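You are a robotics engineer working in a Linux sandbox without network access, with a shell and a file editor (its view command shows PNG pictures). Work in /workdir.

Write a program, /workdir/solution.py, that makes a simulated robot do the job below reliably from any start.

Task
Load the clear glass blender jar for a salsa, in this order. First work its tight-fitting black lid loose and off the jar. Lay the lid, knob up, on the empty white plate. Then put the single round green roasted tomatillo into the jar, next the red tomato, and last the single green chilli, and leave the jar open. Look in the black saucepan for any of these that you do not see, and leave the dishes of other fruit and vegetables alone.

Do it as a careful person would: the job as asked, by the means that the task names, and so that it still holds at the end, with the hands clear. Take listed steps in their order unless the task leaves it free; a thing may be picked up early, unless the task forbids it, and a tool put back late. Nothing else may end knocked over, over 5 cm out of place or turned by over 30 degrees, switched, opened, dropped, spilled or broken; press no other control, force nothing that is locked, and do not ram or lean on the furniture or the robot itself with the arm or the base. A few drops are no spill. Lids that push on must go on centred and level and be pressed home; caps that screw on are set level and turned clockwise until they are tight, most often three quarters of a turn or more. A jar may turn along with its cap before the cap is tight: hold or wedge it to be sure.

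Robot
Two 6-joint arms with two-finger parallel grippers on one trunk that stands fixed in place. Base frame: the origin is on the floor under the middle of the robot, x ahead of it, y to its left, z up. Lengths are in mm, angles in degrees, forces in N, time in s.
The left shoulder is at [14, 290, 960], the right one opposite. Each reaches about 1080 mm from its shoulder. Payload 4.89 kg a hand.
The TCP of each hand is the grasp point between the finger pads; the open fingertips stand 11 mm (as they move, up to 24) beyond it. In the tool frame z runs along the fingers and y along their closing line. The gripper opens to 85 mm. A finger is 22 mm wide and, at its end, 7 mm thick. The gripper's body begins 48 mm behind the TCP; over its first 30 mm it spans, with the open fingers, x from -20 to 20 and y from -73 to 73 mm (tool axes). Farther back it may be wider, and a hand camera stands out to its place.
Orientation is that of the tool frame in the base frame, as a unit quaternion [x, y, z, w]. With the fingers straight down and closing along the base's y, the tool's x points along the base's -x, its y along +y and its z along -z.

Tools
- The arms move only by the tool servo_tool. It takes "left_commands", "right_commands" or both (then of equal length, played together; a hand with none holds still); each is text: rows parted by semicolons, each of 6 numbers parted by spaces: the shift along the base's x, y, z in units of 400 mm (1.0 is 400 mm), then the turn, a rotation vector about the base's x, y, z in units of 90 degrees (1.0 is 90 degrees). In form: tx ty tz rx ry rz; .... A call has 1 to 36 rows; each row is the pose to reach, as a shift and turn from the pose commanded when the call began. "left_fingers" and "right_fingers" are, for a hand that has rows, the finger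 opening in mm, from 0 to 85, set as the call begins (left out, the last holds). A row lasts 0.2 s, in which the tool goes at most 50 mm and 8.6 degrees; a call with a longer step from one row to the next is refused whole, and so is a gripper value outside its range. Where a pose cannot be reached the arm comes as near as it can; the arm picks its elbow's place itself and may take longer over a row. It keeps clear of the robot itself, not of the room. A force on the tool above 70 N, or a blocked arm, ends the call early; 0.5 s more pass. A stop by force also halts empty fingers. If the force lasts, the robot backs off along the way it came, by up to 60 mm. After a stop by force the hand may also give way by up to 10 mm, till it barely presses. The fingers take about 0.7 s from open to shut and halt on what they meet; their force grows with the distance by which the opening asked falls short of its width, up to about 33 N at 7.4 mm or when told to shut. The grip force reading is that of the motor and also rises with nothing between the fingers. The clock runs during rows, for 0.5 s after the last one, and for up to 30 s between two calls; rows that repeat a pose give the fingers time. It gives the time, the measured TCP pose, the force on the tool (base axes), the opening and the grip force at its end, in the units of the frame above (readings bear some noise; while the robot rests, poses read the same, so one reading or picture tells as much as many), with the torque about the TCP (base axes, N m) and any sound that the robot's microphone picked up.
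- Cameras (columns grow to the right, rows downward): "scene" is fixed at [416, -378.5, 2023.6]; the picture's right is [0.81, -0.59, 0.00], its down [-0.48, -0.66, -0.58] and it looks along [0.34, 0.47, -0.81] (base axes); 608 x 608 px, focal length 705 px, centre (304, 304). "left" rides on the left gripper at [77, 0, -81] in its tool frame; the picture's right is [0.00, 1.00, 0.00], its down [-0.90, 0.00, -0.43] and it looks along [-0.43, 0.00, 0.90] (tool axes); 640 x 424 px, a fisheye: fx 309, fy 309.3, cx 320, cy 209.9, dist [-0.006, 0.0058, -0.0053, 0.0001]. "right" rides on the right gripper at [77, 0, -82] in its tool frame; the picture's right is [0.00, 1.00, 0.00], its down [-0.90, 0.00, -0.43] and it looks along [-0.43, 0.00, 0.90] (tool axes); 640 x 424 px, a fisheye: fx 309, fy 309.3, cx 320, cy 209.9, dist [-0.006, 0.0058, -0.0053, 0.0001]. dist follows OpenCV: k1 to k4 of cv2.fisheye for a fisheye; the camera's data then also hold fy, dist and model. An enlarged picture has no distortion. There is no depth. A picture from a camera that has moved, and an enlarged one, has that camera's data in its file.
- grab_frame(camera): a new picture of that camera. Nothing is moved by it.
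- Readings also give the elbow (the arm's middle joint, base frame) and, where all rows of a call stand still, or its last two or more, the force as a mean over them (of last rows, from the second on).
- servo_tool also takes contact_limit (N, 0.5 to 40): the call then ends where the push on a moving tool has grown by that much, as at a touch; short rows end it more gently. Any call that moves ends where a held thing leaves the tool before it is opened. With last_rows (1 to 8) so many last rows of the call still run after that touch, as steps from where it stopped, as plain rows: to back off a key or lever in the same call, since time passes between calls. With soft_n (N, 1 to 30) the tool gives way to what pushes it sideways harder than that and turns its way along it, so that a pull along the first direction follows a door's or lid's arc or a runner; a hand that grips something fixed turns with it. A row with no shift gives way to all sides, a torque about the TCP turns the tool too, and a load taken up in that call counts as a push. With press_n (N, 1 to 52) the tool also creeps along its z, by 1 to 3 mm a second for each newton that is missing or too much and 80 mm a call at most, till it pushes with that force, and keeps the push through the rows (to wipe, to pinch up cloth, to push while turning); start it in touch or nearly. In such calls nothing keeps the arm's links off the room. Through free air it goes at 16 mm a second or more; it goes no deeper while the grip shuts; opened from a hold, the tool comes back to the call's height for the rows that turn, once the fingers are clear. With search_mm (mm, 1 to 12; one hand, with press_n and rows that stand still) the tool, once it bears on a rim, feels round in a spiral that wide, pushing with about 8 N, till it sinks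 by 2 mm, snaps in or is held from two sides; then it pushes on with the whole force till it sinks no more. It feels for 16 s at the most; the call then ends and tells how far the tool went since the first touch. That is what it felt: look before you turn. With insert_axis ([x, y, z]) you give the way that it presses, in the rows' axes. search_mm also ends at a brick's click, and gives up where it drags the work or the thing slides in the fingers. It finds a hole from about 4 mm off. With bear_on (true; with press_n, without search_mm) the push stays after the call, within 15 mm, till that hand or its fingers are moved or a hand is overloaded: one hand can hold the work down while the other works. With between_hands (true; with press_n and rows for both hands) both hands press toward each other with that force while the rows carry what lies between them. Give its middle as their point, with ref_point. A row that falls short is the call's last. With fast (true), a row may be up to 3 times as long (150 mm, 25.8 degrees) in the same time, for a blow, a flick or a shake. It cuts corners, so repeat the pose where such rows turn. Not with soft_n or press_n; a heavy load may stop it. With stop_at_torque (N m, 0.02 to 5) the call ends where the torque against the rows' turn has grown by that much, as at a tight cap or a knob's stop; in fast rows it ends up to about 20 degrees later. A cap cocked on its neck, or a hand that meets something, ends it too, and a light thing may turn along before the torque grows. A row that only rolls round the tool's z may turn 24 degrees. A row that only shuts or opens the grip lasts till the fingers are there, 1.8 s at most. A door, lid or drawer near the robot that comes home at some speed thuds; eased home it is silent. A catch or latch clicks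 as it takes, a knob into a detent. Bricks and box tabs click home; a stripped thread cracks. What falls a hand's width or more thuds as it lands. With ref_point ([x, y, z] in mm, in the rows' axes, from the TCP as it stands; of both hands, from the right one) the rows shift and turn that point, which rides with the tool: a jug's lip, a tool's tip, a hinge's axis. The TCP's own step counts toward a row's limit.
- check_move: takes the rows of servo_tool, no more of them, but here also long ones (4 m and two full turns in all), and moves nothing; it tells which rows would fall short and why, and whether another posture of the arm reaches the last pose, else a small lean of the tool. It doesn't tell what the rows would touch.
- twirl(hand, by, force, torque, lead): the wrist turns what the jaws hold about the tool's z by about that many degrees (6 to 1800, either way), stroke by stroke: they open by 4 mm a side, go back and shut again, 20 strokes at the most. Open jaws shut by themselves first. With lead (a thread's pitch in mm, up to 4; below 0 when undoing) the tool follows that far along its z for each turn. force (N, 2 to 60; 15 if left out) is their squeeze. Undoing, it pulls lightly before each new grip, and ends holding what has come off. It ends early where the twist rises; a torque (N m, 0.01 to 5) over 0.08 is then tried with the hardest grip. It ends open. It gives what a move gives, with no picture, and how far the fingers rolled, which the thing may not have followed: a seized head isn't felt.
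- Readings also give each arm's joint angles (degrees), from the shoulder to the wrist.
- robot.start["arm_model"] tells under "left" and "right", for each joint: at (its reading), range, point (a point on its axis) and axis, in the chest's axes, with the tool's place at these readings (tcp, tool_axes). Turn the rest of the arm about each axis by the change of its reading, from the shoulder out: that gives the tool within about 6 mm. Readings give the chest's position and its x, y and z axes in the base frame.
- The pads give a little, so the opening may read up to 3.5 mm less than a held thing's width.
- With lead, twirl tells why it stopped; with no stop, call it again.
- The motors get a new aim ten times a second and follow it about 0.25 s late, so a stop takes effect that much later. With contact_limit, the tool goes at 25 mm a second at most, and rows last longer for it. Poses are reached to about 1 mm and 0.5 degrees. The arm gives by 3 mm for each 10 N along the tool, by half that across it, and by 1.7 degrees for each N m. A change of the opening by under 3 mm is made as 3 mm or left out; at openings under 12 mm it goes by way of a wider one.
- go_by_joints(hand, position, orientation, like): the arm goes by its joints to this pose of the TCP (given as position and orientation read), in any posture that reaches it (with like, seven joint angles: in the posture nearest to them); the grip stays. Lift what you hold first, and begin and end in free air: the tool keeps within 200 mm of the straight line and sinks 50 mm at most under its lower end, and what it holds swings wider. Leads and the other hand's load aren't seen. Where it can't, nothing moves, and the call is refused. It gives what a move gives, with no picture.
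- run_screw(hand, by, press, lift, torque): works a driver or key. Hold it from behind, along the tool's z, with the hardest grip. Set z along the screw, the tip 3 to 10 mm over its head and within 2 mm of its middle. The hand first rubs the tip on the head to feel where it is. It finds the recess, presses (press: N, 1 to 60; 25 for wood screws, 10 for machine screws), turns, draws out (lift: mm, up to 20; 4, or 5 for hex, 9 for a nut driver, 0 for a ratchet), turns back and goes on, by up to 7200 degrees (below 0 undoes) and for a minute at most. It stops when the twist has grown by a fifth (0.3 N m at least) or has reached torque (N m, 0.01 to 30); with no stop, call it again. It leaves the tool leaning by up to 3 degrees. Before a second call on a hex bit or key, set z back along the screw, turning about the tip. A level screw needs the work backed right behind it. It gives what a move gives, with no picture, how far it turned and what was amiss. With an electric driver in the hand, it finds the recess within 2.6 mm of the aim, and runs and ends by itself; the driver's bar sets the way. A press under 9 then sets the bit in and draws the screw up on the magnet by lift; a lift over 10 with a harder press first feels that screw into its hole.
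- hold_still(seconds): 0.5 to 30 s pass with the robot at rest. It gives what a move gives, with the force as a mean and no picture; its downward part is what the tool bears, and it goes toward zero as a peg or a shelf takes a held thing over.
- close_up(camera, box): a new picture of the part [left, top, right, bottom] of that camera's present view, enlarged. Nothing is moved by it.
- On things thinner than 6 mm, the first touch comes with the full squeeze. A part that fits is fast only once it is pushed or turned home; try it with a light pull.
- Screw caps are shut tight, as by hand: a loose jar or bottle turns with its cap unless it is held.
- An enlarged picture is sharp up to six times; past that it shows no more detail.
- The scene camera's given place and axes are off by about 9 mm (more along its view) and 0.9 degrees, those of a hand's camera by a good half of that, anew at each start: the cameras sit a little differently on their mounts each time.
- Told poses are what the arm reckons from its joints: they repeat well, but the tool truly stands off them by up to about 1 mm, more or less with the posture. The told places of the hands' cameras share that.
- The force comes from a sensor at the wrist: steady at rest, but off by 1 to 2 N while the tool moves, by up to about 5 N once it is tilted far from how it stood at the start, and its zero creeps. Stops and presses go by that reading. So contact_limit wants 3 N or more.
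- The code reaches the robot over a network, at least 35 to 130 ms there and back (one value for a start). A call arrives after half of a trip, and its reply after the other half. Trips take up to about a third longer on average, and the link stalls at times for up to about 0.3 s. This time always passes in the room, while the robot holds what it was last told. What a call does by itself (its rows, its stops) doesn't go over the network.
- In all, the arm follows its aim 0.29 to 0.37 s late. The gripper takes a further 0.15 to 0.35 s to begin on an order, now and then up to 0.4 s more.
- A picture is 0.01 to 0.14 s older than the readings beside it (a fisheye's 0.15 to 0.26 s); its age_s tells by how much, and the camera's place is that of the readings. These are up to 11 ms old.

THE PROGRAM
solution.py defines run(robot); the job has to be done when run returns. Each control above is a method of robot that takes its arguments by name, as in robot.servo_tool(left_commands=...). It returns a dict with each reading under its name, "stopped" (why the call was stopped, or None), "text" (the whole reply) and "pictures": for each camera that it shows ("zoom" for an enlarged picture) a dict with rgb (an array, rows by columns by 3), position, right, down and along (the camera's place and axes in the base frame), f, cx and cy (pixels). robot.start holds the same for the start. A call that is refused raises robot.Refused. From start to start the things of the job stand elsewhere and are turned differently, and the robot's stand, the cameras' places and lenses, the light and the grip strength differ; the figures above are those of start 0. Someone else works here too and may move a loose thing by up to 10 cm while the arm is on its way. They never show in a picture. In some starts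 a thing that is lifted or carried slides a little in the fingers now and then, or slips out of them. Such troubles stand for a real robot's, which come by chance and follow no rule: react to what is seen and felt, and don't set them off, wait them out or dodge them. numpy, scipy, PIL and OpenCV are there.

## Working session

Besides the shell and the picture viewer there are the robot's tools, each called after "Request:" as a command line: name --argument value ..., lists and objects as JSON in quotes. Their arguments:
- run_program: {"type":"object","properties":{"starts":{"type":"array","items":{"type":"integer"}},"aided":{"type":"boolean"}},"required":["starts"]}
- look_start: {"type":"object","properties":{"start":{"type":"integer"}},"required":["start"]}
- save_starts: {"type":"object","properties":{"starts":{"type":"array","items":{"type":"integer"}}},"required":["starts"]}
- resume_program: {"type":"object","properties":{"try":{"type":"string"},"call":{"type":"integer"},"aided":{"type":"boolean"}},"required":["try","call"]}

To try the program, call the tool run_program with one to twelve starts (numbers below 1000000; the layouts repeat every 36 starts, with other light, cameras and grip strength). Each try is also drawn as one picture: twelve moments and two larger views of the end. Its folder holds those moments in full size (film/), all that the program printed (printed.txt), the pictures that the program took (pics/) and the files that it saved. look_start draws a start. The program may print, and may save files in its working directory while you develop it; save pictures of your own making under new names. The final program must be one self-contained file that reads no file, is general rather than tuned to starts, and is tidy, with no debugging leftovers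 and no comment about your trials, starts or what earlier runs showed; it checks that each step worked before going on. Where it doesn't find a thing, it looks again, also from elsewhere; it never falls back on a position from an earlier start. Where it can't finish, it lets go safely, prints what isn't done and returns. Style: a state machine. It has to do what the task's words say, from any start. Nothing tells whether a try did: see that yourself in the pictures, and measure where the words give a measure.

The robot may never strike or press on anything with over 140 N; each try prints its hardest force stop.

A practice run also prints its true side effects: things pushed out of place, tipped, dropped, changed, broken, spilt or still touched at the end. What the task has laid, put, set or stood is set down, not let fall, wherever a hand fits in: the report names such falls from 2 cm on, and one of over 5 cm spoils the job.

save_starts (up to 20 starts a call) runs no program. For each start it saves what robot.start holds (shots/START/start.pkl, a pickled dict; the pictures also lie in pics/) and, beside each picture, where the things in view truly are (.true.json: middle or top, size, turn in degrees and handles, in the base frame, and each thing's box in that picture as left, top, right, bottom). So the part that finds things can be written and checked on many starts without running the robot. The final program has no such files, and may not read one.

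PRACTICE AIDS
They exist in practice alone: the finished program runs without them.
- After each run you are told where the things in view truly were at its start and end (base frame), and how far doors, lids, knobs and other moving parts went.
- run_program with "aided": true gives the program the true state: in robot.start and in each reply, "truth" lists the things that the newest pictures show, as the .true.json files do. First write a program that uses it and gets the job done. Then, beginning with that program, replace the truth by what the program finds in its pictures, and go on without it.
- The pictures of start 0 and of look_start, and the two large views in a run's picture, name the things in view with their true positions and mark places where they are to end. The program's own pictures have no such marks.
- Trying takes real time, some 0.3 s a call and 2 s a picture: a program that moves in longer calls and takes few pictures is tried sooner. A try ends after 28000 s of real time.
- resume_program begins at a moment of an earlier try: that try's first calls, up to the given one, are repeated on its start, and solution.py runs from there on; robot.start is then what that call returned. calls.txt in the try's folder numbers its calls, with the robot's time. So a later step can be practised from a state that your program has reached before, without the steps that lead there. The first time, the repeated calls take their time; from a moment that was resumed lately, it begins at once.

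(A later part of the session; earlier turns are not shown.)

```bash
cd /workdir && sed -n 1,380p src/g_job.py
```

```text
# ---------------------------------------------------------------- the job

class State(Enum):
    CALIBRATE = "calibrate the cameras"
    SURVEY = "look round"
    CHOOSE = "choose the next step"
    SLIDE_JAR = "slide the jar"
    TURN_JAR = "turn the jar's handle to the right hand"
    PULL_LID = "pull the lid off"
    TAKE_LID = "take the loose lid"
    LAY_LID = "lay the lid on the plate"
    PICK = "pick an ingredient up"
    DELIVER = "put it into the jar"
    PEEK = "look into the jar"
    SET_DOWN = "set it down within reach"
    TURN_BACK = "turn the jar back"
    CHECK = "check the result"
    RECOVER = "recover"
    GIVE_UP = "give up"
    DONE = "done"


@dataclass
class Held:
    """What a hand carries; its middle and spheres are in the tool frame."""
    hand: str
    kind: Kind  # None for the lid
    middle: np.ndarray
    spheres: np.ndarray
    frame: np.ndarray  # the tool's frame when it was picked up
    width: float


# Poses as (position, yaw, pitch).
REST = {"left": ((500, 470, 1340), -35, 58), "right": ((500, -450, 1340), 45, 58)}
LOOKOUTS = ({"left": ((760, 520, 1330), -35, 68), "right": ((700, -330, 1330), 35, 66)},
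            {"left": ((605, 330, 1370), -5, 66), "right": ((670, -190, 1370), 10, 68)})
PLATE_LOOKOUT = ((620, -20, 1370), 60, 72)
WAY_MARGIN = 32.0
GOOD_SCORE = -4.0
WALL_OPENING = 36.0
MOST_TROUBLES = 12
MOST_STEPS = 110


class Job:
    def __init__(self, robot):
        self.driver = Driver(robot)
        self.cameras = {}
        self.world = World()
        self.held = None
        self.loaded = []            # the ingredients that are in the jar
        self.released = None        # the ingredient that was let go in the jar's mouth, till it is seen again
        self.turned = 0.0           # how far the robot has turned the jar
        self.home = None            # where the jar belongs, while the robot has slid it aside
        self.blocked = None         # an ingredient that the jar stands in the way of
        self.way_is_checked = False
        self.way_out = {hand: None for hand in HANDS}  # where a hand that is among things backs out to
        self.troubles = Counter()

    # ------------------------------------------------------------ the state machine

    def run(self):
        steps = {State.CALIBRATE: self.calibrate, State.SURVEY: self.survey, State.CHOOSE: self.choose,
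                 State.SLIDE_JAR: self.slide_jar, State.TURN_JAR: self.turn_jar, State.PULL_LID: self.pull_lid,
                 State.TAKE_LID: self.take_lid, State.LAY_LID: self.lay_lid, State.TURN_BACK: self.turn_back,
                 State.PICK: self.pick, State.DELIVER: self.deliver, State.PEEK: self.peek,
                 State.SET_DOWN: self.set_down, State.CHECK: self.check, State.RECOVER: self.recover,
                 State.GIVE_UP: self.give_up}
        state, count = State.CALIBRATE, 0
        while state is not State.DONE:
            count += 1
            if count > MOST_STEPS or sum(self.troubles.values()) > MOST_TROUBLES:
                state = State.GIVE_UP
            try:
                state = steps[state]()
            except Trouble as trouble:
                print(f"Could not {state.value}: {trouble}.")
                self.troubles[state] += 1
                state = State.RECOVER
        print("Not done: " + "; ".join(self.undone()) + "." if self.undone() else "The jar is loaded and open.")

    def undone(self):
        lid = [] if self.world.lid_is_laid else ["the lid is not on the plate"]
        is_astray = abs(self.turned) > 25.0 or (self.home is not None and norm(self.world.jar - self.home) > 40.0)
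        jar = ["the jar does not stand as it stood"] if is_astray else []
        return lid + [f"the {kind.name} is not in the jar" for kind in self.remaining()] + jar

    def remaining(self):
        return [kind for kind in RECIPE if kind not in self.loaded]

    def choose(self):
        world = self.world
        if self.held is not None:
            if self.held.kind is None:
                return State.LAY_LID
            return State.SET_DOWN if world.lid_is_on else State.DELIVER
        if not world.lid_is_on and not world.lid_is_laid:
            return State.TAKE_LID
        self.review_way()
        if (self.blocked is None) != (self.home is None) and self.troubles[State.SLIDE_JAR] < 4:
            return State.SLIDE_JAR
        if self.blocked is not None and self.home is not None:
            return State.PICK
        if world.lid_is_on:
            return State.TURN_JAR if self.turn_needed() else State.PULL_LID
        if abs(self.turned) > 10.0 and self.troubles[State.TURN_BACK] < (2 if self.remaining() else 4):
            return State.TURN_BACK
        return State.PICK if self.remaining() else State.CHECK

    def review_way(self):
        """Note whether the jar is in the way: of any ingredient while it is shut, and later of the next one."""
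        world = self.world
        if self.blocked not in world.items:
            self.blocked = None
        if self.home is not None and norm(world.jar - self.home) < 20.0:
            self.home = None
        if self.home is None and not self.way_is_checked:
            kinds = [kind for kind in self.remaining()[:None if world.lid_is_on else 1] if kind in world.items]
            self.blocked = next((kind for kind in kinds if self.pick_score(kind, world.jar) < GOOD_SCORE), None)
        self.way_is_checked = True

    # ------------------------------------------------------------ looking

    def bodies(self):
        return {hand: body_spheres(hand, self.driver.joints(hand), self.driver.opening(hand), self.load(hand))
                for hand in HANDS}

    def view(self, hand, camera):
        view = View(self.driver.picture(hand), camera)
        for middles, radii in self.bodies().values():
            view.hide(middles, radii + 4.0)
        return view

    def look(self, *hands):
        return [self.view(hand, self.cameras[hand]) for hand in hands]

    def calibrate(self):
        """Find how each camera sits on its hand; then the counter, and the colour that each camera gives it."""
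        pictures = {hand: [] for hand in HANDS}
        for lookout in LOOKOUTS[::-1]:
            for hand in HANDS:
                self.go_to(hand, *lookout[hand])
                pictures[hand].append(self.driver.picture(hand))
        cameras = {hand: self.measure_camera(hand, pictures[hand]) for hand in HANDS}
        views = {hand: [View(picture, cameras[hand]) for picture in pictures[hand]] for hand in HANDS}
        self.world.corner = find_corner(views["left"] + views["right"])
        if self.world.corner is None:
            raise Trouble("the counter is not in sight")
        self.cameras = {hand: replace(cameras[hand], cast=find_cast(views[hand], self.world.corner)) for hand in HANDS}
        return State.SURVEY

    def measure_camera(self, hand, pictures):
        """Its place shows in how it sees the open fingers, and its aim when it is rolled about its line of sight."""
        def placed(camera):
            mount_error = find_mount_error([View(picture, camera) for picture in pictures])
            if mount_error is None:
                raise Trouble("the fingers are not in sight")
            return replace(camera, mount_error=mount_error)

        camera = placed(Camera())
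        first, (position, frame) = self.view(hand, camera), self.driver.pose(hand)
        roll = Rotation.from_rotvec(90.0 * SIDE[hand] * first.axes[2], degrees=True).as_matrix()
        self.go(hand, first.place + roll @ (position - first.place), roll @ frame)
        aim_error = find_aim_error([first, self.view(hand, camera)])
        return camera if aim_error is None else placed(Camera(aim_error=aim_error))

    def free_hands(self):
        return [hand for hand in HANDS if self.load(hand) is None]

    def survey(self):
        """Find everything, from further places as long as something is missing."""
        world, views = self.world, []
        for lookout in LOOKOUTS:
            for hand in self.free_hands():
                self.go_to(hand, *lookout[hand])
            views += self.look(*self.free_hands())
        missing = self.take_stock(views)
        for aim in self.hiding_places():
            if missing:
                views += self.look_from(lambda space, now: plan_search(space, aim, now))
                missing = self.take_stock(views)
        if self.released is not None and missing == [self.released.name]:
            self.loaded.append(self.released)
        elif missing:
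            raise Trouble("did not find the " + ", the ".join(missing))
        self.released = None
        return State.CHOOSE

    def hiding_places(self):
        """The inside of the saucepan and the counter round the jar."""
        world = self.world
        if world.jar is None:
            return []
        return ([] if world.pan is None else [world.pan]) + list(world.jar + 110.0 * heading(np.array([50.0, -50.0])))

    def look_from(self, plan):
        """Look with the free hand that can best take the planned pose; gives the view in a list, if there is one."""
        reaches = (plan(Space(self.world, hand, OPEN), self.driver.joints(hand)) for hand in self.free_hands())
        reaches = [reach for reach in reaches if reach is not None]
        if not reaches:
            return []
        hand = max(reaches, key=lambda reach: reach.score).hand
        self.rest(OTHER[hand])
        reach = plan(self.space(hand, OPEN), self.driver.joints(hand))
        if reach is None:
            return []
        self.go(hand, reach.position, reach.frame, OPEN)
        return self.look(hand)

    def take_stock(self, views):
        """Bring the world up to date from views of the whole place; gives the names of what is missing."""
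        world = self.world
        found = {}
        for name, find in (("pan", find_pan), ("plate", find_plate), ("knob", find_knob), ("jar", find_jar)):
            if name == "jar" and world.lid_is_on:
                found[name] = at_height(world.knob, COUNTER_Z)
            elif name != "knob" or self.held is None or self.held.kind is not None:
                found[name] = find_again(find, views, world, getattr(world, name))
            if found.get(name) is not None:
                setattr(world, name, found[name])
        missing = [name for name, place in found.items() if place is None]
        if "jar" in missing:
            return missing
        world.handle = find_handle(views, world)
        if world.handle is None and world.lid_is_on:
            missing.append("handle")
        if not world.clutter:
            world.clutter = find_clutter(views, world)
        world.items = {}
        for kind in self.remaining()[::-1]:
            if self.held is None or self.held.kind != kind:
                item = find_item(kind, views, world)
                if item is None:
                    missing.append(kind.name)
                else:
                    world.items[kind] = item
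        return missing

    def measure_knob(self, hand):
        """Measure the knob from near by; gives how far it is from where it was thought to be."""
        world = self.world
        knob = find_knob(self.look(hand), world, world.knob)
        if knob is None:
            raise Trouble("the knob is not in sight")
        shift, world.knob = knob - world.knob, knob
        if world.lid_is_on:
            world.jar = at_height(knob, COUNTER_Z)
        return shift

    def measure_jar(self, hand):
        world = self.world
        if world.lid_is_on:
            return self.measure_knob(hand)
        jar = find_jar(self.look(*HANDS), world, world.jar)
        if jar is None:
            raise Trouble("the jar is not in sight")
        shift, world.jar = jar - world.jar, jar
        return shift

    def measure_handle(self, _):
        world, views = self.world, self.look(*HANDS)
        before = world.jar + HANDLE_R * heading(world.handle)
        jar = find_jar(views, world, world.jar)
        if jar is None:
            raise Trouble("the jar is not in sight")
        if norm(jar - world.jar) > 12.0:
            world.jar, world.knob = jar, at_height(jar, KNOB_Z)
        handle = find_handle(views, world)
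        if handle is None:
            raise Trouble("the handle is not in sight")
        world.handle = handle
        return world.jar + HANDLE_R * heading(world.handle) - before

    def measure_item(self, hand, kind):
        """Gives None if the plan no longer holds although the ingredient may be in its place."""
        world, before = self.world, self.world.items[kind]
        views, has_changed = self.look(hand), False
        if norm(before.middle[:2] - world.pan[:2]) < PAN_R:
            pan = find_pan(views, world, world.pan)
            if pan is not None and norm(pan - world.pan) > 14.0:
                has_changed, world.pan = True, pan
        item = find_item(kind, views, world, before.middle)
        if item is None:
            raise Trouble(f"the {kind.name} is not in sight")
        world.items[kind] = item
        has_changed |= kind.is_long and abs(wrap(2.0 * (item.yaw - before.yaw))) > 24.0
        return None if has_changed else item.middle - before.middle

    # ------------------------------------------------------------ moving

    def load(self, hand):
        return self.held.spheres if self.held is not None and self.held.hand == hand else None

    def space(self, hand, opening=None, world=None):
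        opening = self.driver.opening(hand) if opening is None else opening
        return Space(world or self.world, hand, opening, self.bodies()[OTHER[hand]], self.load(hand))

    def go(self, hand, position, frame, fingers=None):
        """Go to a pose in free air by a way that is clear of everything."""
        self.back_out(hand)
        goal = joints_for(hand, position, frame)
        if not np.isfinite(goal).all():
            raise Trouble(f"the {hand} arm is too short")
        for _ in range(3):
            if np.abs(goal - self.driver.joints(hand)).max() < 0.3:
                if fingers is not None and abs(fingers - self.driver.asked[hand]) > 1.0:
                    self.driver.fingers(hand, fingers)
                return
            way = self.way_to(hand, goal, max(self.driver.opening(hand), fingers or 0.0))
            arrived = self.driver.travel(hand, way, fingers=fingers)
            self.check_hold(hand)
            if arrived:
                return
        raise Trouble(f"the {hand} hand did not arrive")

    def way_to(self, hand, goal, opening):
        """A way that, if it can, also keeps off wherever the jar might have been moved to. Loads stay over the top."""
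        start, space, least_x = self.driver.joints(hand), self.space(hand, opening), None
        if self.load(hand) is not None:
            least_x = min(self.world.corner[0] + 60.0, arm_shape(hand, np.array([start, goal]))[0][:, 0].min() - 25.0)
        choices = [[(space, WAY_MARGIN, 0.12)], [(space, WAY_MARGIN / 2, 0.12)]]
        if self.world.jar is not None:
            zone = World(clutter=[(self.world.jar, RIM_R + MOVED, RIM_Z)])
            choices.insert(0, choices[0] + [(replace(space, world=zone, other=None), 0.0, 0.4)])
        for rules in choices:
            way = find_way(start, goal, rules, least_x)
            if way is not None:
                return way
        raise Trouble(f"there is no clear way for the {hand} hand")

    def go_to(self, hand, position, yaw, pitch):
        fingers = OPEN if self.load(hand) is None else None
        self.go(hand, np.array(position, float), tool_frames(yaw, pitch, 0.0), fingers)

    def rest(self, hand):
        self.go_to(hand, *REST[hand])

    def back_out(self, hand):
        """Leave the narrow place that the hand is in by the way it came."""
        goal, self.way_out[hand] = self.way_out[hand], None
        if goal is not None:
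            for _ in range(2):
                if self.driver.line(hand, goal, step=30.0):
                    break
            self.check_hold(hand)

    def check_hold(self, hand):
        if self.load(hand) is None:
            return
        opening, force = self.driver.opening(hand), self.driver.grip_force(hand)
        if force < 1.5 or opening < self.held.width - 12.0:
            self.held = None
            raise Trouble("the load has left the fingers")

    def come_near(self, hand, plan, measure, opening=None):
        """Go to the start of a reach and measure its aim from there, anew till the aim is where it was expected."""
        for tolerance in (7.0, 7.0, 12.0, 12.0, 15.0):
            reach = plan()
            if reach is None:
                raise Trouble(f"the {hand} hand cannot reach it")
            self.go(hand, reach.before, reach.frame, opening)
            shift = measure(hand)
            if shift is not None and norm(shift) < tolerance:
                return replace(reach, position=reach.position + shift)
        raise Trouble("its place is not steady")

    def enter(self, reach):
        """Go the last, straight way slowly, and no further than to a touch."""
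        hand = reach.hand
        self.way_out[hand] = reach.before
        if norm(self.driver.pose(hand)[0] - reach.before) > 2.0:
            self.driver.line(hand, reach.position + 0.85 * reach.way_out, reach.frame)
        for _ in range(2):
            self.driver.line(hand, reach.position, reach.frame, contact_limit=6.0)
            self.check_hold(hand)
            if norm(self.driver.pose(hand)[0] - reach.position) < 4.0:
                return
        raise Trouble(f"the {hand} hand met something")
```

```bash
cd /workdir && sed -n 381,730p src/g_job.py
```

```text
    def lower(self, reach):
        """Lower the load till it is borne, near the height of the reach, and let go of it."""
        hand = reach.hand
        self.driver.line(hand, reach.position + 18.0 * UP, reach.frame, step=25.0)
        self.check_hold(hand)
        for _ in range(2):
            self.driver.line(hand, reach.position - 6.0 * UP, step=3.0, contact_limit=3.5)
            if self.driver.pose(hand)[0][2] < reach.position[2] + 7.0:
                break
        held, self.held = self.held, None
        position, frame = self.driver.pose(hand)
        self.driver.fingers(hand, held.width + (30.0 if held.kind is None else RELEASE_GAP))
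        self.way_out[hand] = position + reach.way_out
        return position + frame @ held.middle

    def take(self, hand, kind, middle, spheres):
        position, frame = self.driver.pose(hand)
        spheres = np.c_[(spheres[:, :3] - position) @ frame, spheres[:, 3]]
        self.held = Held(hand, kind, (middle - position) @ frame, spheres, frame, self.driver.opening(hand))

    def grip(self, hand, least, most, what):
        """Shut the fingers on something hard and check its width."""
        self.driver.fingers(hand, 0.0)
        if not least < self.driver.opening(hand) < most:
            raise Trouble(f"the fingers missed {what}")

    def squeeze(self, hand, kind):
        """Bring the fingers up to an ingredient, then shut them by just so much that they hold it unbruised."""
        for opening in kind.width + np.array([3.0, -5.7, -11.0]):
            self.driver.fingers(hand, opening)
            if self.driver.grip_force(hand) > 3.0 + 2.0 * (opening > kind.width):
                return
        raise Trouble(f"the fingers missed the {kind.name}")

    # ------------------------------------------------------------ the jar

    def knob_space(self, hand):
        return self.space(hand, OPEN).allowing(lid=10.0)

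    def jar_grips(self, hand):
        """The room for a hand that moves the jar, and its grips: on the shut jar's knob, or on the open one's wall."""
        if self.world.lid_is_on:
            return Space(self.world, hand, OPEN, allow={"lid": 10.0}), knob_grips(self.world.knob)
        return Space(self.world, hand, WALL_OPENING), rim_grips(self.world.jar)

    def seize_jar(self, hand, plan):
        is_shut = self.world.lid_is_on
        self.rest(OTHER[hand])
        reach = self.come_near(hand, plan, self.measure_jar, OPEN if is_shut else WALL_OPENING)
        self.enter(reach)
        self.grip(hand, *((30.0, 48.0, "the knob") if is_shut else (1.5, 16.0, "the jar's wall")))
        return reach

    def leave_jar(self, hand, way_out):
        self.driver.fingers(hand, OPEN if self.world.lid_is_on else WALL_OPENING)
        self.way_out[hand] = self.driver.pose(hand)[0] + way_out
        self.back_out(hand)
        self.measure_jar(hand)

    def pick_score(self, kind, jar):
        """How well an ingredient could be picked up with the jar at this place."""
        world = self.world.with_jar_at(jar)
        reaches = [plan_pick(Space(world, hand, OPEN), world.items[kind]) for hand in HANDS]
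        return max(score_of(reach) for reach in reaches)

    def plan_slide(self, hand, shift):
        """The open jar stays upright only if it is dragged square to the wall that is gripped."""
        space, grips = self.jar_grips(hand)
        if not self.world.lid_is_on:
            grips.merit[:, np.abs(heading(ROUND) @ unit(shift)) < 0.99] = -np.inf
        here = grips.scores(*grips.rate(space))
        free = space.allowing(jar=TOUCH, handle=TOUCH, lid=TOUCH, knob=TOUCH)
        there = grips.scores(*grips.rate(free, (shift / 2, shift)))
        return grips.best(hand, np.minimum(here, there), self.driver.joints(hand))

    def shift_that_frees(self, kind):
        """A short slide of the jar after which the ingredient can be picked up well, or at least better; or None."""
        world = self.world
        best, to_beat = None, self.pick_score(kind, world.jar) + 3.0
        for length in (70.0, 100.0, 130.0):
            for shift in length * heading(np.arange(0.0, 360.0, 30.0)):
                score = self.pick_score(kind, world.jar + shift) if world.has_room_to_slide(shift) else -np.inf
                if score > to_beat and any(self.plan_slide(hand, shift) for hand in HANDS):
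                    best, to_beat = shift, score
            if best is not None and to_beat >= GOOD_SCORE + 4.0:
                break
        return best

    def slide_jar(self):
        """Slide the jar out of the way of an ingredient, or back to its place."""
        world, driver = self.world, self.driver
        shift = self.shift_that_frees(self.blocked) if self.home is None else self.home - world.jar
        if shift is None:
            self.blocked = None
            return State.CHOOSE
        hand = max(HANDS, key=lambda hand: score_of(self.plan_slide(hand, shift)))
        reach = self.seize_jar(hand, lambda: self.plan_slide(hand, shift))
        start, lift = driver.pose(hand)[0], 6.0 * UP * world.lid_is_on
        driver.line(hand, start + lift, step=3.0)
        driver.line(hand, start + lift + shift, step=9.0, contact_limit=15.0)
        driver.line(hand, at_height(driver.pose(hand)[0], start[2]), step=3.0)
        self.home = world.jar if self.home is None else self.home
        self.world = world.with_jar_at(world.jar + (driver.pose(hand)[0] - start) * (1, 1, 0))
        self.leave_jar(hand, reach.way_out)
        return State.CHOOSE

    def turn_needed(self):
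        """The least turn of the jar after which the right hand can hold its handle well."""
        world, grips = self.world, handle_grips(self.world.jar)
        scores = grips.scores(*grips.rate(Space(world, "right", 55.0, allow={"handle": TOUCH}))).max(0)
        turns = wrap(ROUND - world.handle)
        if scores[np.argmin(np.abs(turns))] >= min(scores.max() - 4.0, 6.0):
            return 0.0
        good = np.min([np.roll(scores, k) for k in (-2, 0, 2)], 0)
        turns = turns[good >= min(good.max() - 2.0, 9.0)]
        for turn in sorted(np.r_[turns, turns - 360.0 * np.sign(turns)], key=abs):
            bar = world.jar + HANDLE_R * heading(world.handle + np.linspace(0.0, turn, 40))
            sweep = bar[:, None] + (np.array(HANDLE_CORNERS)[1:3, 1:] - COUNTER_Z) * UP
            room = world.gap(sweep, "counter", "stove", "jar", "handle", "lid", "knob").min(-1)
            if room.min() >= min(HANDLE_HALF + 8.0, room[0] - 1.0):
                return turn
        raise Trouble("the handle cannot be brought within reach")

    def stroke(self, wanted):
        """Grip the jar, turn it about its own axis toward the wanted angle and let go."""
        world, angles = self.world, {}

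        def plan(hand):
            reach, angles[hand] = plan_stroke(*self.jar_grips(hand), wanted, self.driver.joints(hand))
            return reach

        hand = "left" if world.lid_is_on else max(HANDS, key=lambda hand: score_of(plan(hand)))
        reach = self.seize_jar(hand, lambda: plan(hand))
        self.driver.arc(hand, world.jar, angles[hand], turn=5.0)
        turn = angles[hand] + wrap(bearing((self.driver.pose(hand)[1] @ reach.frame.T)[:, 0]) - angles[hand])
        self.turned += turn
        world.handle = None if world.handle is None else wrap(world.handle + turn)
        self.leave_jar(hand, yawed(turn) @ reach.way_out)

    def turn_jar(self):
        self.stroke(self.turn_needed())
        return State.CHOOSE

    def turn_back(self):
        self.stroke(-self.turned)
        return State.CHOOSE

    # ------------------------------------------------------------ the lid

    def plan_knob(self, hand):
        """A grip on the knob with which the lid can also be lifted and laid on the plate."""
        world, grips = self.world, knob_grips(self.world.knob)
        here = grips.scores(*grips.rate(self.knob_space(hand)))
        lifted = grips.scores(*grips.rate(self.knob_space(hand), (55.0 * UP,)))
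        laid = knob_grips(at_height(world.plate, PLATE_WELL_Z + LID_HEIGHT))
        there = laid.scores(*laid.rate(Space(replace(world, knob=None), hand, OPEN, allow={"plate": 8.0})))
        scores = np.minimum(np.minimum(here, lifted + 6.0), there.max(1, keepdims=True) + 4.0)
        return grips.best(hand, scores, self.driver.joints(hand))

    def plan_handle(self, hand):
        world = self.world
        grips = handle_grips(world.jar)
        turn = yawed(world.handle)
        positions = world.jar + (grips.positions[:, 0] - world.jar) @ turn.T
        return best_reach(self.space(hand, 55.0), positions, turn @ grips.frames[:, 0], grips.ways_out[:, 0] @ turn.T,
                          grips.merit[:, 0], 5.0, 14.0, self.driver.joints(hand))

    def pull_lid(self):
        """The right hand holds the jar down by its handle while the left one draws the lid out by its knob."""
        world, driver = self.world, self.driver
        self.rest("left")
        self.enter(self.come_near("right", lambda: self.plan_handle("right"), self.measure_handle, 55.0))
        self.grip("right", 9.0, 28.0, "the handle")
        self.enter(self.come_near("left", lambda: self.plan_knob("left"), self.measure_knob, OPEN))
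        empty = driver.weigh("left")
        self.grip("left", 30.0, 48.0, "the knob")
        start = driver.pose("left")[0]
        self.take("left", None, world.knob, lid_spheres(world.knob))
        for rise in (22.0, 34.0):
            driver.line("left", start + rise * UP, step=4.0)
            self.check_hold("left")
            if driver.weigh("left") - empty < 4.5:
                break
        else:
            driver.line("left", start, step=4.0)
            self.held = None
            raise Trouble("it is still fast")
        world.knob = None
        self.way_out["left"] = start + 55.0 * UP
        driver.fingers("right", 55.0)
        self.back_out("left")
        self.back_out("right")
        return State.CHOOSE

    def take_lid(self):
        world, hand = self.world, "left"
        self.rest(OTHER[hand])
        self.enter(self.come_near(hand, lambda: self.plan_knob(hand), self.measure_knob, OPEN))
        self.grip(hand, 30.0, 48.0, "the knob")
        self.take(hand, None, world.knob, lid_spheres(world.knob))
        world.knob = None
        self.way_out[hand] = self.driver.pose(hand)[0] + 55.0 * UP
        self.back_out(hand)
        return State.CHOOSE

    def lay_lid(self):
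        world, held = self.world, self.held
        hand = held.hand

        def plan():
            spot = at_height(world.plate, PLATE_WELL_Z + LID_HEIGHT)
            space = self.space(hand, 70.0).allowing(plate=TOUCH, counter=8.0)
            return plan_put(space, spot[None], np.zeros(1), held.middle, held.frame, self.driver.joints(hand))

        def measure(_):
            self.go_to(OTHER[hand], *PLATE_LOOKOUT)
            plate = find_plate(self.look(*HANDS), world, world.plate)
            if plate is None:
                raise Trouble("the plate is not in sight")
            shift, world.plate = plate - world.plate, plate
            return shift

        reach = self.come_near(hand, plan, measure)
        world.knob = self.lower(reach)
        self.way_out[hand] -= 50.0 * reach.frame[:, 2]
        self.back_out(hand)
        self.measure_knob(hand)
        return State.CHOOSE

    # ------------------------------------------------------------ the ingredients

    def pick(self):
        world = self.world
        kind = self.blocked if world.lid_is_on else self.remaining()[0]
        if kind not in world.items:
            raise Trouble(f"the {kind.name} has not been found")

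        def worth(hand):
            reach = plan_pick(Space(world, hand, OPEN), world.items[kind])
            if reach is None:
                return -np.inf
            delivers = world.lid_is_on or plan_drop(Space(world, hand, OPEN), kind, np.zeros(3)) is not None
            return reach.score + 30.0 * delivers

        hand = max(HANDS, key=worth)
        self.rest(OTHER[hand])
        reach = self.come_near(hand, lambda: plan_pick(self.space(hand), world.items[kind], self.driver.joints(hand)),
                               lambda _: self.measure_item(hand, kind), spread_for(kind))
        self.enter(reach)
        self.squeeze(hand, kind)
        item = world.items.pop(kind)
        self.take(hand, kind, item.middle, item.spheres())
        self.back_out(hand)
        return State.CHOOSE

    def deliver(self):
        world, held = self.world, self.held
        hand, kind = held.hand, held.kind

        def plan():
            return plan_drop(self.space(hand), kind, held.middle, self.driver.joints(hand))

        if plan() is None:
            return State.SET_DOWN
        reach = self.come_near(hand, plan, self.measure_jar)
        self.enter(reach)
        self.held, self.released = None, kind
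        self.driver.fingers(hand, held.width + RELEASE_GAP)
        self.back_out(hand)
        return State.PEEK

    def peek(self):
        """See whether the next ingredient of the recipe lies in the jar."""
        world, kind = self.world, self.remaining()[0]
        for _ in range(2):
            views = self.look_from(plan_peek)
            jar = find_jar(views, world, world.jar) if views else None
            if jar is None:
                break
            shift, world.jar = jar - world.jar, jar
            if norm(shift) < 25.0:
                if is_in_jar(kind, views[0], world):
                    self.loaded.append(kind)
                    self.released = None
                    return State.CHOOSE
                break
        return State.SURVEY

    def set_down(self):
        """Lay the ingredient on a free spot of the counter from which it can be brought to the jar."""
        world, held = self.world, self.held
        hand, kind = held.hand, held.kind
        x, y = grid(world.corner[0] + np.arange(60, 330, 30), world.corner[1] + np.arange(70, 700, 30))
        spots = np.c_[x, y, np.full(len(x), COUNTER_Z + kind.height / 2)]
        later = world if self.home is None else world.with_jar_at(self.home)
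        room = np.minimum(*(w.gap(spots + 60.0 * UP, "counter", "stove") for w in (world, later)))
        room = np.minimum(room, world.gap(spots, "counter"))
        taker = max(HANDS, key=lambda h: -norm(later.jar - arm_base(h)))
        merit = 0.1 * np.minimum(room, 120.0) - 0.05 * np.maximum(norm(spots - arm_base(taker)) - 780.0, 0.0)
        merit -= 0.01 * norm(spots - self.driver.pose(hand)[0])
        spots, merit = spots[room > 50.0], merit[room > 50.0]
        space = self.space(hand, kind.width + RELEASE_GAP).allowing(counter=6.0)
        reach = plan_put(space, spots, merit, held.middle, held.frame, self.driver.joints(hand))
        if reach is None:
            raise Trouble("there is no free spot")
        self.go(hand, reach.before, reach.frame)
        core = (self.driver.pose(hand)[1] @ (held.spheres[-1, :3] - held.spheres[0, :3]))
        world.items[kind] = Item(kind, self.lower(reach), bearing(core))
        self.back_out(hand)
        self.blocked = None
        return State.CHOOSE

    # ------------------------------------------------------------ ending and recovering

    def check(self):
        """With both hands clear, see that the lid still lies on the plate."""
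        self.survey()
        return State.DONE if self.world.lid_is_laid else State.CHOOSE

    def let_go(self):
        for hand in self.free_hands():
            if self.way_out[hand] is not None:
                self.driver.fingers(hand, min(self.driver.opening(hand) + 25.0, OPEN))
                self.back_out(hand)

    def recover(self):
        self.let_go()
        self.way_is_checked = False
        if not self.cameras:
            return State.CALIBRATE
        is_lost = self.held is None and self.remaining() and self.remaining()[0] not in self.world.items
        return State.PEEK if is_lost and self.world.lid_is_laid else State.SURVEY

    def give_up(self):
        """Set down what is held, let go and draw both hands back."""
        endings = [self.set_down if self.held.kind else self.lay_lid] if self.held is not None else []
        for ending in endings + [self.let_go] + [lambda hand=hand: self.rest(hand) for hand in HANDS]:
            try:
                ending()
            except Trouble as trouble:
                print(f"While giving up: {trouble}.")
        return State.DONE


def run(robot):
    Job(robot).run()
```

```bash
cd /workdir && cat dev/see.py && cat dev/hook_log.py && python dev/see.py '029*' | head -150
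```

```text
"""summary of the SEE lines of runs"""
import sys,glob,re
for d in sorted(sum((glob.glob('/workdir/runs/'+a) for a in sys.argv[1:]),[])):
    out=[]
    for l in open(d+'/trace.txt'):
        if l.startswith('STATE'): out.append('\n  '+l.split()[1].upper() if 0 else '|'+l.split()[1].upper())
        elif l.startswith('  SEE'):
            w=l.split(); n=w[1].replace('find_','').replace('mount_error','m').replace('aim_error','a')
            if n=='item': n=w[2][:7]
            sc=re.findall(r' (-?\d\.\d+)(?= err| *$)',l.rstrip()); e=re.search(r'err (-?\d+)( BIG)?',l)
            out.append(n+':'+('NONE' if 'None' in l else w[2] if n=='is_in_jar' else e.group(1)+('!' if e.group(2) else '') if e else '')+('(%s)'%sc[-1].lstrip('0') if sc else ''))
        elif not l.startswith('  '): out.append('<'+l.strip()[:90]+'>')
    print(d.split('/')[-1],' '.join(out))


# ======================= DEV: logging =======================
import pickle as _pk, time as _tm, traceback as _tb
_N={TOMATILLO:'roasted tomatillo',TOMATO:'plum tomato',CHILLI:'jalapeno chilli'}
_print=print; _TR=[]
def print(*a,**k):
    _TR.append(' '.join(str(x) for x in a))
    if not _TR[-1].startswith(('  ','STATE')) or _MOCK: _print(*a,**k)
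_MOCK=False
class _Rob:
    def __init__(s,r):
        s.r=r; s.start=r.start; s.Refused=r.Refused; s.n=0; s.truth={}; s.log=[]; s.clock=0; s.job=None; s.note(r.start,'start',{})
    def note(s,r,name,kw):
        s.clock=r.get('clock',s.clock); ch=[]
        for t in r.get('truth') or []:
            o=s.truth.get(t['name'])
            if o and 'yaw' in t and 'tilt' in t and t['name']!='lid' and 'centre' in t:
                d=np.linalg.norm(np.subtract(o['centre'],t['centre']))
                if d>2.5 or abs(wrap(o['yaw']-t['yaw']))>3 or abs(o['tilt']-t['tilt'])>1.5: ch.append('%s %s y%d t%d'%(t['name'].split()[-1],[int(v) for v in t['centre']],t['yaw'],t['tilt']))
            s.truth[t['name']]=t
        e={'n':s.n,'name':name,'kw':{k:v for k,v in kw.items() if 'commands' not in k},'truth':dict(s.truth),'r':{k:v for k,v in r.items() if k not in('pictures','text','truth')}}
        s.log.append(e)
        if name=='servo_tool':
            h='left' if 'left_commands' in kw else 'right'
            print('  #%d %.1f %s rows%d'%(s.n,s.clock,h[0],kw[h+'_commands'].count(';')+1),e['kw'] or '',r[h+'_position'],'F',r[h+'_wrist_force'],'op',r[h+'_opening'],r[h+'_grip_force'],(r['stopped'] or '')[8:75],r.get('heard') or '',*(['|']+ch if ch else []))
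        else: print('  #%d %s'%(s.n,name),*kw.values(),*(['|']+ch if ch else []))
    def __getattr__(s,name):
        f=getattr(s.r,name)
        def g(**kw):
            s.n+=1; r=f(**kw); s.note(r,name,kw); return r
        return g
_R=None
def _wrapstate(name):
    f=getattr(Job,name)
    def g(self,*a,**k):
        print('STATE',name,'t=%.0f'%_R.clock); _R.state=name; return f(self,*a,**k)
    setattr(Job,name,g)
for _n in ('calibrate','peek','survey','slide_jar','turn_jar','pull_lid','take_lid','lay_lid','pick','deliver','set_down','turn_back','check','recover','give_up'): _wrapstate(_n)
_look0=Job.look
def _look(self,*cams):
    import copy,sys
    out=[]
    for c in cams:
        out+=_look0(self,c)
        _R.log[-1].update(why=sys._getframe(1).f_code.co_name,state=_R.state,errors={h:c.mount_error for h,c in self.cameras.items()},casts={h:c.cast for h,c in self.cameras.items()},aims={h:c.aim_error for h,c in self.cameras.items()},readings={k:v for k,v in self.driver.readings.items() if k not in('pictures','text','truth','arm_model')},
            load={h:self.load(h) for h in HANDS},held=None if self.held is None else (self.held.hand,self.held.kind and self.held.kind.name,self.held.middle),loaded=[k.name for k in self.loaded],
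            world={k:copy.deepcopy(getattr(self.world,k)) for k in ('jar','handle','knob','plate','pan','corner','clutter')},items={k.name:(i.middle,i.yaw) for k,i in self.world.items.items()})
    return out
Job.look=_look
_good=good; _SC=[]
def good(found,least):
    _SC.append(found[1]); return _good(found,least)
def _truth_of(name,a):
    T=_R.truth
    try:
        if name=='find_knob': return np.array(T['blender lid']['handles'][0])
        if name=='find_plate': return np.array(T['enamel plate']['centre'])
        if name=='find_jar': return np.array(T['blender jar']['handles'][0])-106.7*heading(T['blender jar']['yaw'])
        if name=='find_pan': return np.array(T['saucepan']['centre'])-85.2*heading(T['saucepan']['yaw'])
        if name=='find_handle': return T['blender jar']['yaw']
        if name=='find_item': return np.array(T[_N[a[0]]]['centre'])
    except KeyError: pass
def _wrapfind(name):
    f=globals()[name]
    def g(*a):
        _SC.clear(); r=f(*a); t=_truth_of(name,a); x=r.middle if isinstance(r,Item) else r; e=''
        if x is not None and t is not None:
            e=wrap(x-t) if name=='find_handle' else norm((x-t)[:2]); e='err %.0f%s'%(e,' BIG' if abs(e)>13 else '')
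        print('  SEE',name,a[0].name if isinstance(a[0],Kind) else '',x if x is None or name=='is_in_jar' else np.round(x,1),'yaw %.0f'%r.yaw if isinstance(r,Item) else '',*np.round(_SC,2),e); return r
    globals()[name]=g
for _n in ('find_mount_error','find_aim_error','find_corner','find_pan','find_plate','find_jar','find_knob','find_handle','find_item','is_in_jar'): _wrapfind(_n)
def run(robot):
    global _R
    _R=_Rob(robot); t=_tm.process_time()
    try:
        _R.job=Job(_R); _R.job.run()
    except Exception: _TR.append(_tb.format_exc()); _print(_tb.format_exc().splitlines()[-1][:150])
    finally:
        _pk.dump(_R.log,open('log.pkl','wb'))
        print('END clock %.0f calls %d cpu %.0f troubles %d'%(_R.clock,_R.n,_tm.process_time()-t,sum(_R.job.troubles.values())))
        open('trace.txt','w').write('\n'.join(_TR)+'\n')
029_start130 |CALIBRATE m:(.71) a:(.92) m:(.72) m:(.74) a:(.86) m:(.74) corner:(.63) |SURVEY pan:1(.74) plate:1(.69) knob:0(.78) handle:-0(.63) chilli:4(.64) tomato:3(.54) tomatil:1(.54) <FAULT None 0.33> |PULL_LID jar:2(.48) handle:0(.66) knob:1(.79) |LAY_LID plate:0(.51) knob:1(.71) |PICK pan:2(.63) tomatil:1(.51) |DELIVER jar:1(.45) |PEEK jar:1(.7) is_in_jar:tomatillo |PICK pan:1(.71) tomato:2(.61) |DELIVER jar:3(.44) |PEEK jar:1(.59) is_in_jar:tomato |PICK chilli:9(.65) |DELIVER jar:2(.53) |PEEK jar:0(.55) is_in_jar:chilli |CHECK |SURVEY pan:1(.72) plate:2(.66) knob:0(.65) jar:1(.41) handle:0(.62) <The jar is loaded and open.> <END clock 231 calls 109 cpu 30 troubles 0>
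029_start73 |CALIBRATE m:(.73) a:(.92) m:(.72) m:(.77) a:(.89) m:(.77) corner:(.62) |SURVEY pan:1(.8) plate:1(.68) knob:1(.73) handle:0(.42) chilli:6(.61) tomato:4(.61) tomatil:3(.52) <FAULT lid 0.56> |PULL_LID jar:4(.46) handle:-0(.54) knob:1(.74) |LAY_LID <DROP at [ 824.  417. 1137.]> <Could not lay the lid on the plate: the load has left the fingers.> |RECOVER |SURVEY pan:2(.81) plate:1(.61) knob:1(.61) jar:1(.47) handle:0(.6) chilli:5(.61) tomato:1(.6) tomatil:2(.53) |PICK pan:0(.69) tomatil:1(.53) |DELIVER jar:1(.44) |PEEK jar:2(.65) is_in_jar:tomatillo |PICK pan:1(.71) tomato:2(.7) pan:2(.71) tomato:2(.69) pan:1(.71) tomato:1(.7) pan:1(.71) tomato:1(.69) |DELIVER jar:1(.56) |PEEK jar:1(.53) is_in_jar:tomato |PICK chilli:7(.66) |DELIVER jar:2(.56) |PEEK jar:1(.5) is_in_jar:chilli |CHECK |SURVEY pan:2(.8) plate:1(.61) knob:2(.61) jar:1(.46) handle:0(.61) <The jar is loaded and open.> <END clock 247 calls 113 cpu 39 troubles 1>
029_start74 |CALIBRATE m:(.77) a:(.88) m:(.77) m:(.81) a:(.88) m:(.81) corner:(.66) |SURVEY pan:1(.76) plate:0(.66) knob:1(.74) handle:0(.6) chilli:9(.59) tomato:2(.58) tomatil:1(.52) <FAULT tomatillo 0.3> |TURN_JAR knob:1(.77) knob:1(.71) |PULL_LID jar:0(.53) handle:-0(.49) knob:1(.75) |LAY_LID plate:2(.63) knob:2(.64) |TURN_BACK jar:2(.59) jar:1(.53) |PICK pan:1(.65) tomatil:1(.57) |DELIVER <DROP at [ 803. -118. 1144.]> <Could not put it into the jar: the load has left the fingers.> |RECOVER |PEEK jar:1(.72) is_in_jar:tomatillo |SURVEY pan:1(.74) plate:0(.67) knob:4(.54) jar:0(.55) handle:-1(.74) chilli:10(.64) tomato:1(.59) tomatil:8(.43) |SLIDE_JAR |PICK <Could not pick an ingredient up: the left hand cannot reach it.> |RECOVER |SURVEY pan:1(.73) plate:1(.69) knob:2(.54) jar:1(.55) handle:-1(.74) chilli:9(.62) tomato:2(.59) tomatil:9(.46) |SLIDE_JAR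 |PICK <Could not pick an ingredient up: the left hand cannot reach it.> |RECOVER |SURVEY pan:0(.73) plate:1(.67) knob:3(.55) jar:0(.55) handle:-1(.74) chilli:9(.62) tomato:2(.59) tomatil:8(.47) |SLIDE_JAR |PICK <Could not pick an ingredient up: the left hand cannot reach it.> |RECOVER |SURVEY pan:1(.74) plate:1(.68) knob:1(.54) jar:0(.55) handle:-0(.75) chilli:10(.61) tomato:3(.59) tomatil:8(.5) |SLIDE_JAR |PICK <Could not pick an ingredient up: the left hand cannot reach it.> |RECOVER |SURVEY pan:2(.74) plate:0(.67) knob:1(.55) jar:0(.55) handle:-0(.74) chilli:8(.63) tomato:2(.58) tomatil:NONE(.4) pan:2(.76) plate:0(.67) knob:1(.55) jar:1(.57) handle:-1(.75) chilli:8(.63) tomato:1(.64) tomatil:NONE(.4) pan:2(.75) plate:1(.71) knob:1(.58) jar:1(.57) handle:-1(.76) chilli:8(.63) tomato:1(.64) tomatil:NONE(.4) pan:1(.75) plate:1(.72) knob:1(.59) jar:1(.61) handle:-1(.74) chilli:8(.63) tomato:1(.64) tomatil:NONE(.4) <Could not look round: did not find the tomatillo.> |RECOVER |PEEK jar:1(.73) is_in_jar:tomatillo |SURVEY pan:0(.74) plate:1(.67) knob:1(.55) jar:0(.55) handle:-0(.73) chilli:9(.64) tomato:3(.59) tomatil:6(.45) |SLIDE_JAR |PICK <Could not pick an ingredient up: the left hand cannot reach it.> |RECOVER |SURVEY pan:0(.74) plate:1(.67) knob:1(.54) jar:1(.54) handle:-1(.73) chilli:8(.62) tomato:2(.59) tomatil:9(.46) |SLIDE_JAR |PICK <Could not pick an ingredient up: the left hand cannot reach it.> |RECOVER |SURVEY pan:1(.75) plate:1(.67) knob:1(.54) jar:0(.55) handle:-0(.74) chilli:10(.59) tomato:2(.57) tomatil:7(.46) |SLIDE_JAR |PICK <Could not pick an ingredient up: the left hand cannot reach it.> |RECOVER |SURVEY pan:1(.73) plate:1(.69) knob:1(.54) jar:0(.54) handle:-1(.75) chilli:7(.61) tomato:3(.6) tomatil:9(.45) |SLIDE_JAR |PICK <Could not pick an ingredient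 up: the left hand cannot reach it.> |RECOVER |SURVEY pan:0(.74) plate:1(.68) knob:2(.54) jar:0(.55) handle:-0(.74) chilli:8(.64) tomato:3(.59) tomatil:7(.46) |SLIDE_JAR |PICK <Could not pick an ingredient up: the left hand cannot reach it.> |RECOVER |SURVEY pan:1(.74) plate:1(.68) knob:1(.55) jar:0(.55) handle:-0(.74) chilli:9(.57) tomato:2(.59) tomatil:7(.47) |SLIDE_JAR |PICK <Could not pick an ingredient up: the left hand cannot reach it.> |RECOVER |SURVEY pan:1(.75) plate:0(.67) knob:1(.54) jar:0(.55) handle:-0(.74) chilli:9(.62) tomato:2(.58) tomatil:8(.46) |SLIDE_JAR |PICK <Could not pick an ingredient up: the left hand cannot reach it.> |GIVE_UP <Not done: the tomatillo is not in the jar; the tomato is not in the jar; the chilli is not> <END clock 424 calls 199 cpu 116 troubles 13>
029_start75 |CALIBRATE m:(.79) a:(.94) m:(.79) m:(.74) a:(.92) m:(.75) corner:(.6) |SURVEY pan:2(.75) plate:1(.77) knob:1(.74) handle:-1(.58) chilli:7(.57) tomato:2(.54) tomatil:3(.49) <FAULT None 0.3> |PULL_LID jar:2(.48) handle:-1(.51) knob:1(.7) |LAY_LID plate:1(.53) knob:1(.76) |PICK pan:4(.66) tomatil:1(.61) |DELIVER jar:6(.53) |PEEK jar:2(.6) is_in_jar:tomatillo |PICK pan:2(.71) tomato:1(.59) pan:2(.73) tomato:2(.64) pan:2(.72) tomato:2(.6) |DELIVER jar:1(.55) |PEEK jar:2(.57) is_in_jar:tomato |PICK <Could not pick an ingredient up: the left hand cannot reach it.> |RECOVER |SURVEY pan:1(.76) plate:1(.71) knob:1(.71) jar:0(.49) handle:0(.63) chilli:8(.55) |SLIDE_JAR jar:1(.55) jar:1(.53) |PICK chilli:10(.69) chilli:10(.62) |DELIVER jar:1(.61) |PEEK jar:1(.6) is_in_jar:chilli |SLIDE_JAR jar:1(.56) jar:2(.5) |CHECK |SURVEY pan:2(.76) plate:1(.72) knob:1(.72) jar:1(.47) handle:-1(.65) <The jar is loaded and open.> <END clock 274 calls 146 cpu 34 troubles 1>
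029_start76 |CALIBRATE m:(.74) a:(.88) m:(.75) m:(.76) a:(.88) m:(.77) corner:(.72) |SURVEY pan:2(.76) plate:1(.76) knob:1(.8) handle:-0(.44) chilli:8(.69) tomato:5(.58) tomatil:2(.51) <FAULT lid 0.76> |TURN_JAR knob:1(.78) knob:2(.72) |PULL_LID jar:1(.57) handle:0(.6) knob:1(.77) |LAY_LID <DROP at [ 767.  641. 1139.]> <Could not lay the lid on the plate: the load has left the fingers.> |RECOVER |SURVEY pan:2(.76) plate:2(.69) knob:3(.68) jar:2(.58) handle:-1(.65) chilli:8(.68) tomato:4(.57) tomatil:3(.47) |TURN_BACK jar:0(.56) jar:1(.63) |PICK pan:5(.63) tomatil:2(.53) |DELIVER jar:4(.45) |PEEK jar:2(.68) is_in_jar:tomatillo |PICK pan:4(.71) tomato:2(.64) pan:1(.74) tomato:2(.66) pan:1(.71) tomato:2(.63) |DELIVER jar:3(.59) |PEEK jar:1(.56) is_in_jar:tomato |PICK chilli:7(.73) |DELIVER jar:1(.61) |PEEK jar:0(.52) is_in_jar:chilli |CHECK |SURVEY pan:3(.76) plate:2(.7) knob:1(.67) jar:1(.57) handle:-0(.69) <The jar is loaded and open.> <END clock 265 calls 129 cpu 37 troubles 1>
029_start77 |CALIBRATE m:(.72) a:(.9) m:(.73) m:(.81) a:(.88) m:(.81) corner:(.69) |SURVEY pan:0(.75) plate:1(.77) knob:2(.7) handle:-0(.75) chilli:9(.6) tomato:1(.58) tomatil:1(.53) <FAULT lid 0.79> |PULL_LID jar:3(.49) handle:-1(.78) knob:1(.66) |LAY_LID <DROP at [ 794.  460. 1055.]> <Could not lay the lid on the plate: the load has left the fingers.> |RECOVER |SURVEY pan:1(.73) plate:0(.66) knob:1(.69) jar:1(.49) handle:-0(.76) chilli:8(.61) tomato:2(.58) tomatil:1(.56) |PICK pan:1(.66) tomatil:1(.59) |DELIVER jar:3(.58) |PEEK jar:0(.6) is_in_jar:tomatillo |PICK pan:1(.7) tomato:2(.65) |DELIVER jar:3(.56) |PEEK jar:1(.57) is_in_jar:tomato |PICK chilli:10(.76) |DELIVER jar:2(.52) |PEEK jar:2(.49) is_in_jar:chilli |CHECK |SURVEY pan:0(.74) plate:0(.67) knob:1(.68) jar:2(.49) handle:-0(.75) <The jar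 is loaded and open.> <END clock 224 calls 105 cpu 38 troubles 1>
029_start78 |CALIBRATE m:(.64) a:(.9) m:(.66) m:(.75) a:(.87) m:(.77) corner:(.59) |SURVEY pan:1(.71) plate:3(.79) knob:3(.66) handle:-0(.52) chilli:6(.67) tomato:2(.59) tomatil:4(.51) <FAULT lid 0.56> |TURN_JAR knob:3(.69) knob:1(.53) |PULL_LID jar:2(.5) handle:1(.68) knob:2(.75) |LAY_LID <DROP at [ 873.  490. 1154.]> <Could not lay the lid on the plate: the load has left the fingers.> |RECOVER |SURVEY pan:2(.7) plate:3(.7) knob:3(.74) jar:2(.6) handle:-0(.64) chilli:6(.66) tomato:1(.6) tomatil:2(.48) |TURN_BACK jar:5(.48) jar:6(.5) jar:2(.61) |PICK pan:2(.65) tomatil:2(.57) |DELIVER jar:4(.59) |PEEK jar:2(.59) is_in_jar:tomatillo |PICK pan:1(.71) tomato:1(.67) pan:2(.72) tomato:2(.68) |DELIVER jar:1(.56) |PEEK jar:2(.52) is_in_jar:tomato |PICK chilli:9(.74) |DELIVER jar:1(.61) |PEEK jar:2(.39) is_in_jar:chilli |CHECK |SURVEY pan:2(.71) plate:3(.72) knob:3(.75) jar:2(.57) handle:1(.65) <The jar is loaded and open.> <END clock 278 calls 136 cpu 31 troubles 1>
029_start79 |CALIBRATE m:(.76) a:(.92) m:(.76) m:(.75) a:(.88) m:(.76) corner:(.54) |SURVEY pan:3(.72) plate:2(.64) knob:0(.72) handle:-1(.7) chilli:6(.63) tomato:4(.6) tomatil:3(.55) <FAULT tomatillo 0.74> |PULL_LID jar:5(.42) handle:0(.72) knob:2(.73) |LAY_LID plate:2(.69) knob:3(.67) |PICK pan:1(.69) tomatil:0(.62) |DELIVER <DROP at [ 759.  -39. 1195.]> <Could not put it into the jar: the load has left the fingers.> |RECOVER |PEEK jar:1(.6) jar:1(.61) is_in_jar:tomatillo |SURVEY pan:2(.75) plate:2(.71) knob:4(.63) jar:1(.43) handle:-0(.71) chilli:7(.65) tomato:5(.59) tomatil:3(.61) |PICK tomatil:3(.59) |DELIVER jar:1(.59) |PEEK jar:1(.59) is_in_jar:tomatillo |PICK pan:1(.72) tomato:2(.66) |DELIVER jar:2(.5) |PEEK jar:1(.53) is_in_jar:tomato |PICK chilli:6(.73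) |DELIVER jar:2(.62) |PEEK jar:1(.5) is_in_jar:chilli |CHECK |SURVEY pan:2(.76) plate:2(.71) knob:2(.63) jar:1(.44) handle:0(.7) <The jar is loaded and open.> <END clock 284 calls 130 cpu 66 troubles 1>
029_start80 |CALIBRATE m:(.78) a:(.92) m:(.78) m:(.72) a:(.89) m:(.72) corner:(.64) |SURVEY pan:2(.75) plate:1(.64) knob:2(.71) handle:-0(.55) chilli:5(.7) tomato:3(.59) tomatil:3(.52) <FAULT lid 0.71> |PULL_LID jar:2(.48) handle:0(.7) knob:1(.68) |LAY_LID <DROP at [ 867.  467. 1158.]> <Could not lay the lid on the plate: the load has left the fingers.> |RECOVER |SURVEY pan:2(.75) plate:1(.69) knob:1(.67) jar:0(.38) handle:-1(.67) chilli:9(.59) tomato:2(.56) tomatil:3(.51) |TAKE_LID knob:1(.74) |LAY_LID plate:2(.5) knob:1(.65) |PICK pan:1(.66) tomatil:1(.59) |DELIVER jar:1(.48) |PEEK jar:0(.63) is_in_jar:tomatillo |PICK pan:1(.71) tomato:2(.64) |DELIVER jar:3(.4) |PEEK jar:1(.53) is_in_jar:tomato |PICK chilli:8(.68) |DELIVER jar:2(.56) |PEEK jar:0(.48) is_in_jar:chilli |CHECK |SURVEY pan:2(.76) plate:1(.62) knob:1(.64) jar:1(.39) handle:-1(.66) <The jar is loaded and open.> <END clock 258 calls 119 cpu 38 troubles 1>
029_start83 |CALIBRATE m:(.73) a:(.94) m:(.73) m:(.74) a:(.9) m:(.75) corner:(.62) |SURVEY pan:0(.72) plate:4(.75) knob:3(.73) handle:-1(.67) chilli:5(.62) tomato:2(.55) tomatil:1(.48) <FAULT None 0.35> |PULL_LID jar:2(.43) handle:-2(.65) knob:3(.7) |LAY_LID plate:3(.49) knob:1(.72) |PICK pan:2(.64) tomatil:2(.49) |DELIVER jar:2(.52) |PEEK jar:1(.66) is_in_jar:tomatillo |PICK pan:3(.69) tomato:2(.63) |DELIVER jar:2(.49) |PEEK jar:0(.53) is_in_jar:tomato |PICK <Could not pick an ingredient up: there is no clear way for the left hand.> |RECOVER |SURVEY pan:0(.73) plate:4(.7) knob:5(.71) jar:3(.48) handle:-1(.69) chilli:7(.63) |SLIDE_JAR jar:2(.44) jar:1(.45) |SLIDE_JAR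 jar:1(.42) jar:2(.43) |PICK chilli:15!(.73) chilli:14!(.71) |DELIVER jar:4(.6) |PEEK jar:1(.4) is_in_jar:chilli |SLIDE_JAR jar:2(.46) jar:1(.44) |CHECK |SURVEY pan:1(.72) plate:4(.68) knob:4(.71) jar:3(.47) handle:-1(.7) <The jar is loaded and open.> <END clock 302 calls 152 cpu 53 troubles 1>
029_start89 |CALIBRATE m:(.77) a:(.89) m:(.77) m:(.79) a:(.86) m:(.79) corner:(.65) |SURVEY pan:2(.78) plate:4(.62) knob:1(.75) handle:-1(.52) chilli:8(.63) tomato:3(.62) tomatil:1(.59) <FAULT None 0.31> |TURN_JAR knob:1(.77) knob:1(.81) |PULL_LID jar:2(.58) handle:0(.77) knob:1(.77) |LAY_LID plate:1(.53) knob:2(.64) |TURN_BACK jar:0(.54) jar:1(.5) |PICK pan:7(.59) tomatil:2(.61) |DELIVER jar:0(.46) |PEEK jar:1(.66) is_in_jar:tomatillo |PICK pan:2(.72) tomato:1(.7) |DELIVER jar:1(.54) |PEEK jar:1(.6) is_in_jar:tomato |PICK chilli:8(.75) |DELIVER jar:3(.56) |PEEK jar:2(.57) is_in_jar:chilli |CHECK |SURVEY pan:2(.77) plate:3(.62) knob:2(.64) jar:1(.51) handle:-1(.64) <The jar is loaded and open.> <END clock 262 calls 123 cpu 34 troubles 0>
029_start99 |CALIBRATE m:(.73) a:(.9) m:(.73) m:(.76) a:(.9) m:(.75) corner:(.47) |SURVEY pan:3(.69) plate:1(.59) knob:4(.68) handle:-0(.53) chilli:7(.66) tomato:4(.6) tomatil:5(.56) <FAULT None 0.3> |TURN_JAR knob:0(.79) knob:1(.77) |PULL_LID jar:1(.48) handle:0(.74) knob:1(.79) |LAY_LID plate:7(.55) knob:1(.67) |TURN_BACK jar:1(.48) jar:1(.47) |PICK pan:1(.63) tomatil:0(.49) |DELIVER jar:1(.51) |PEEK jar:2(.63) is_in_jar:tomatillo |PICK pan:2(.74) tomato:2(.69) |DELIVER jar:1(.45) |PEEK jar:1(.54) is_in_jar:tomato |PICK chilli:6(.73) |DELIVER jar:1(.47) |PEEK jar:2(.52) is_in_jar:chilli |CHECK |SURVEY pan:4(.67) plate:0(.54) knob:0(.55) jar:4(.44) handle:-1(.55) <The jar is loaded and open.> <END clock 238 calls 122 cpu 31 troubles 0>
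```

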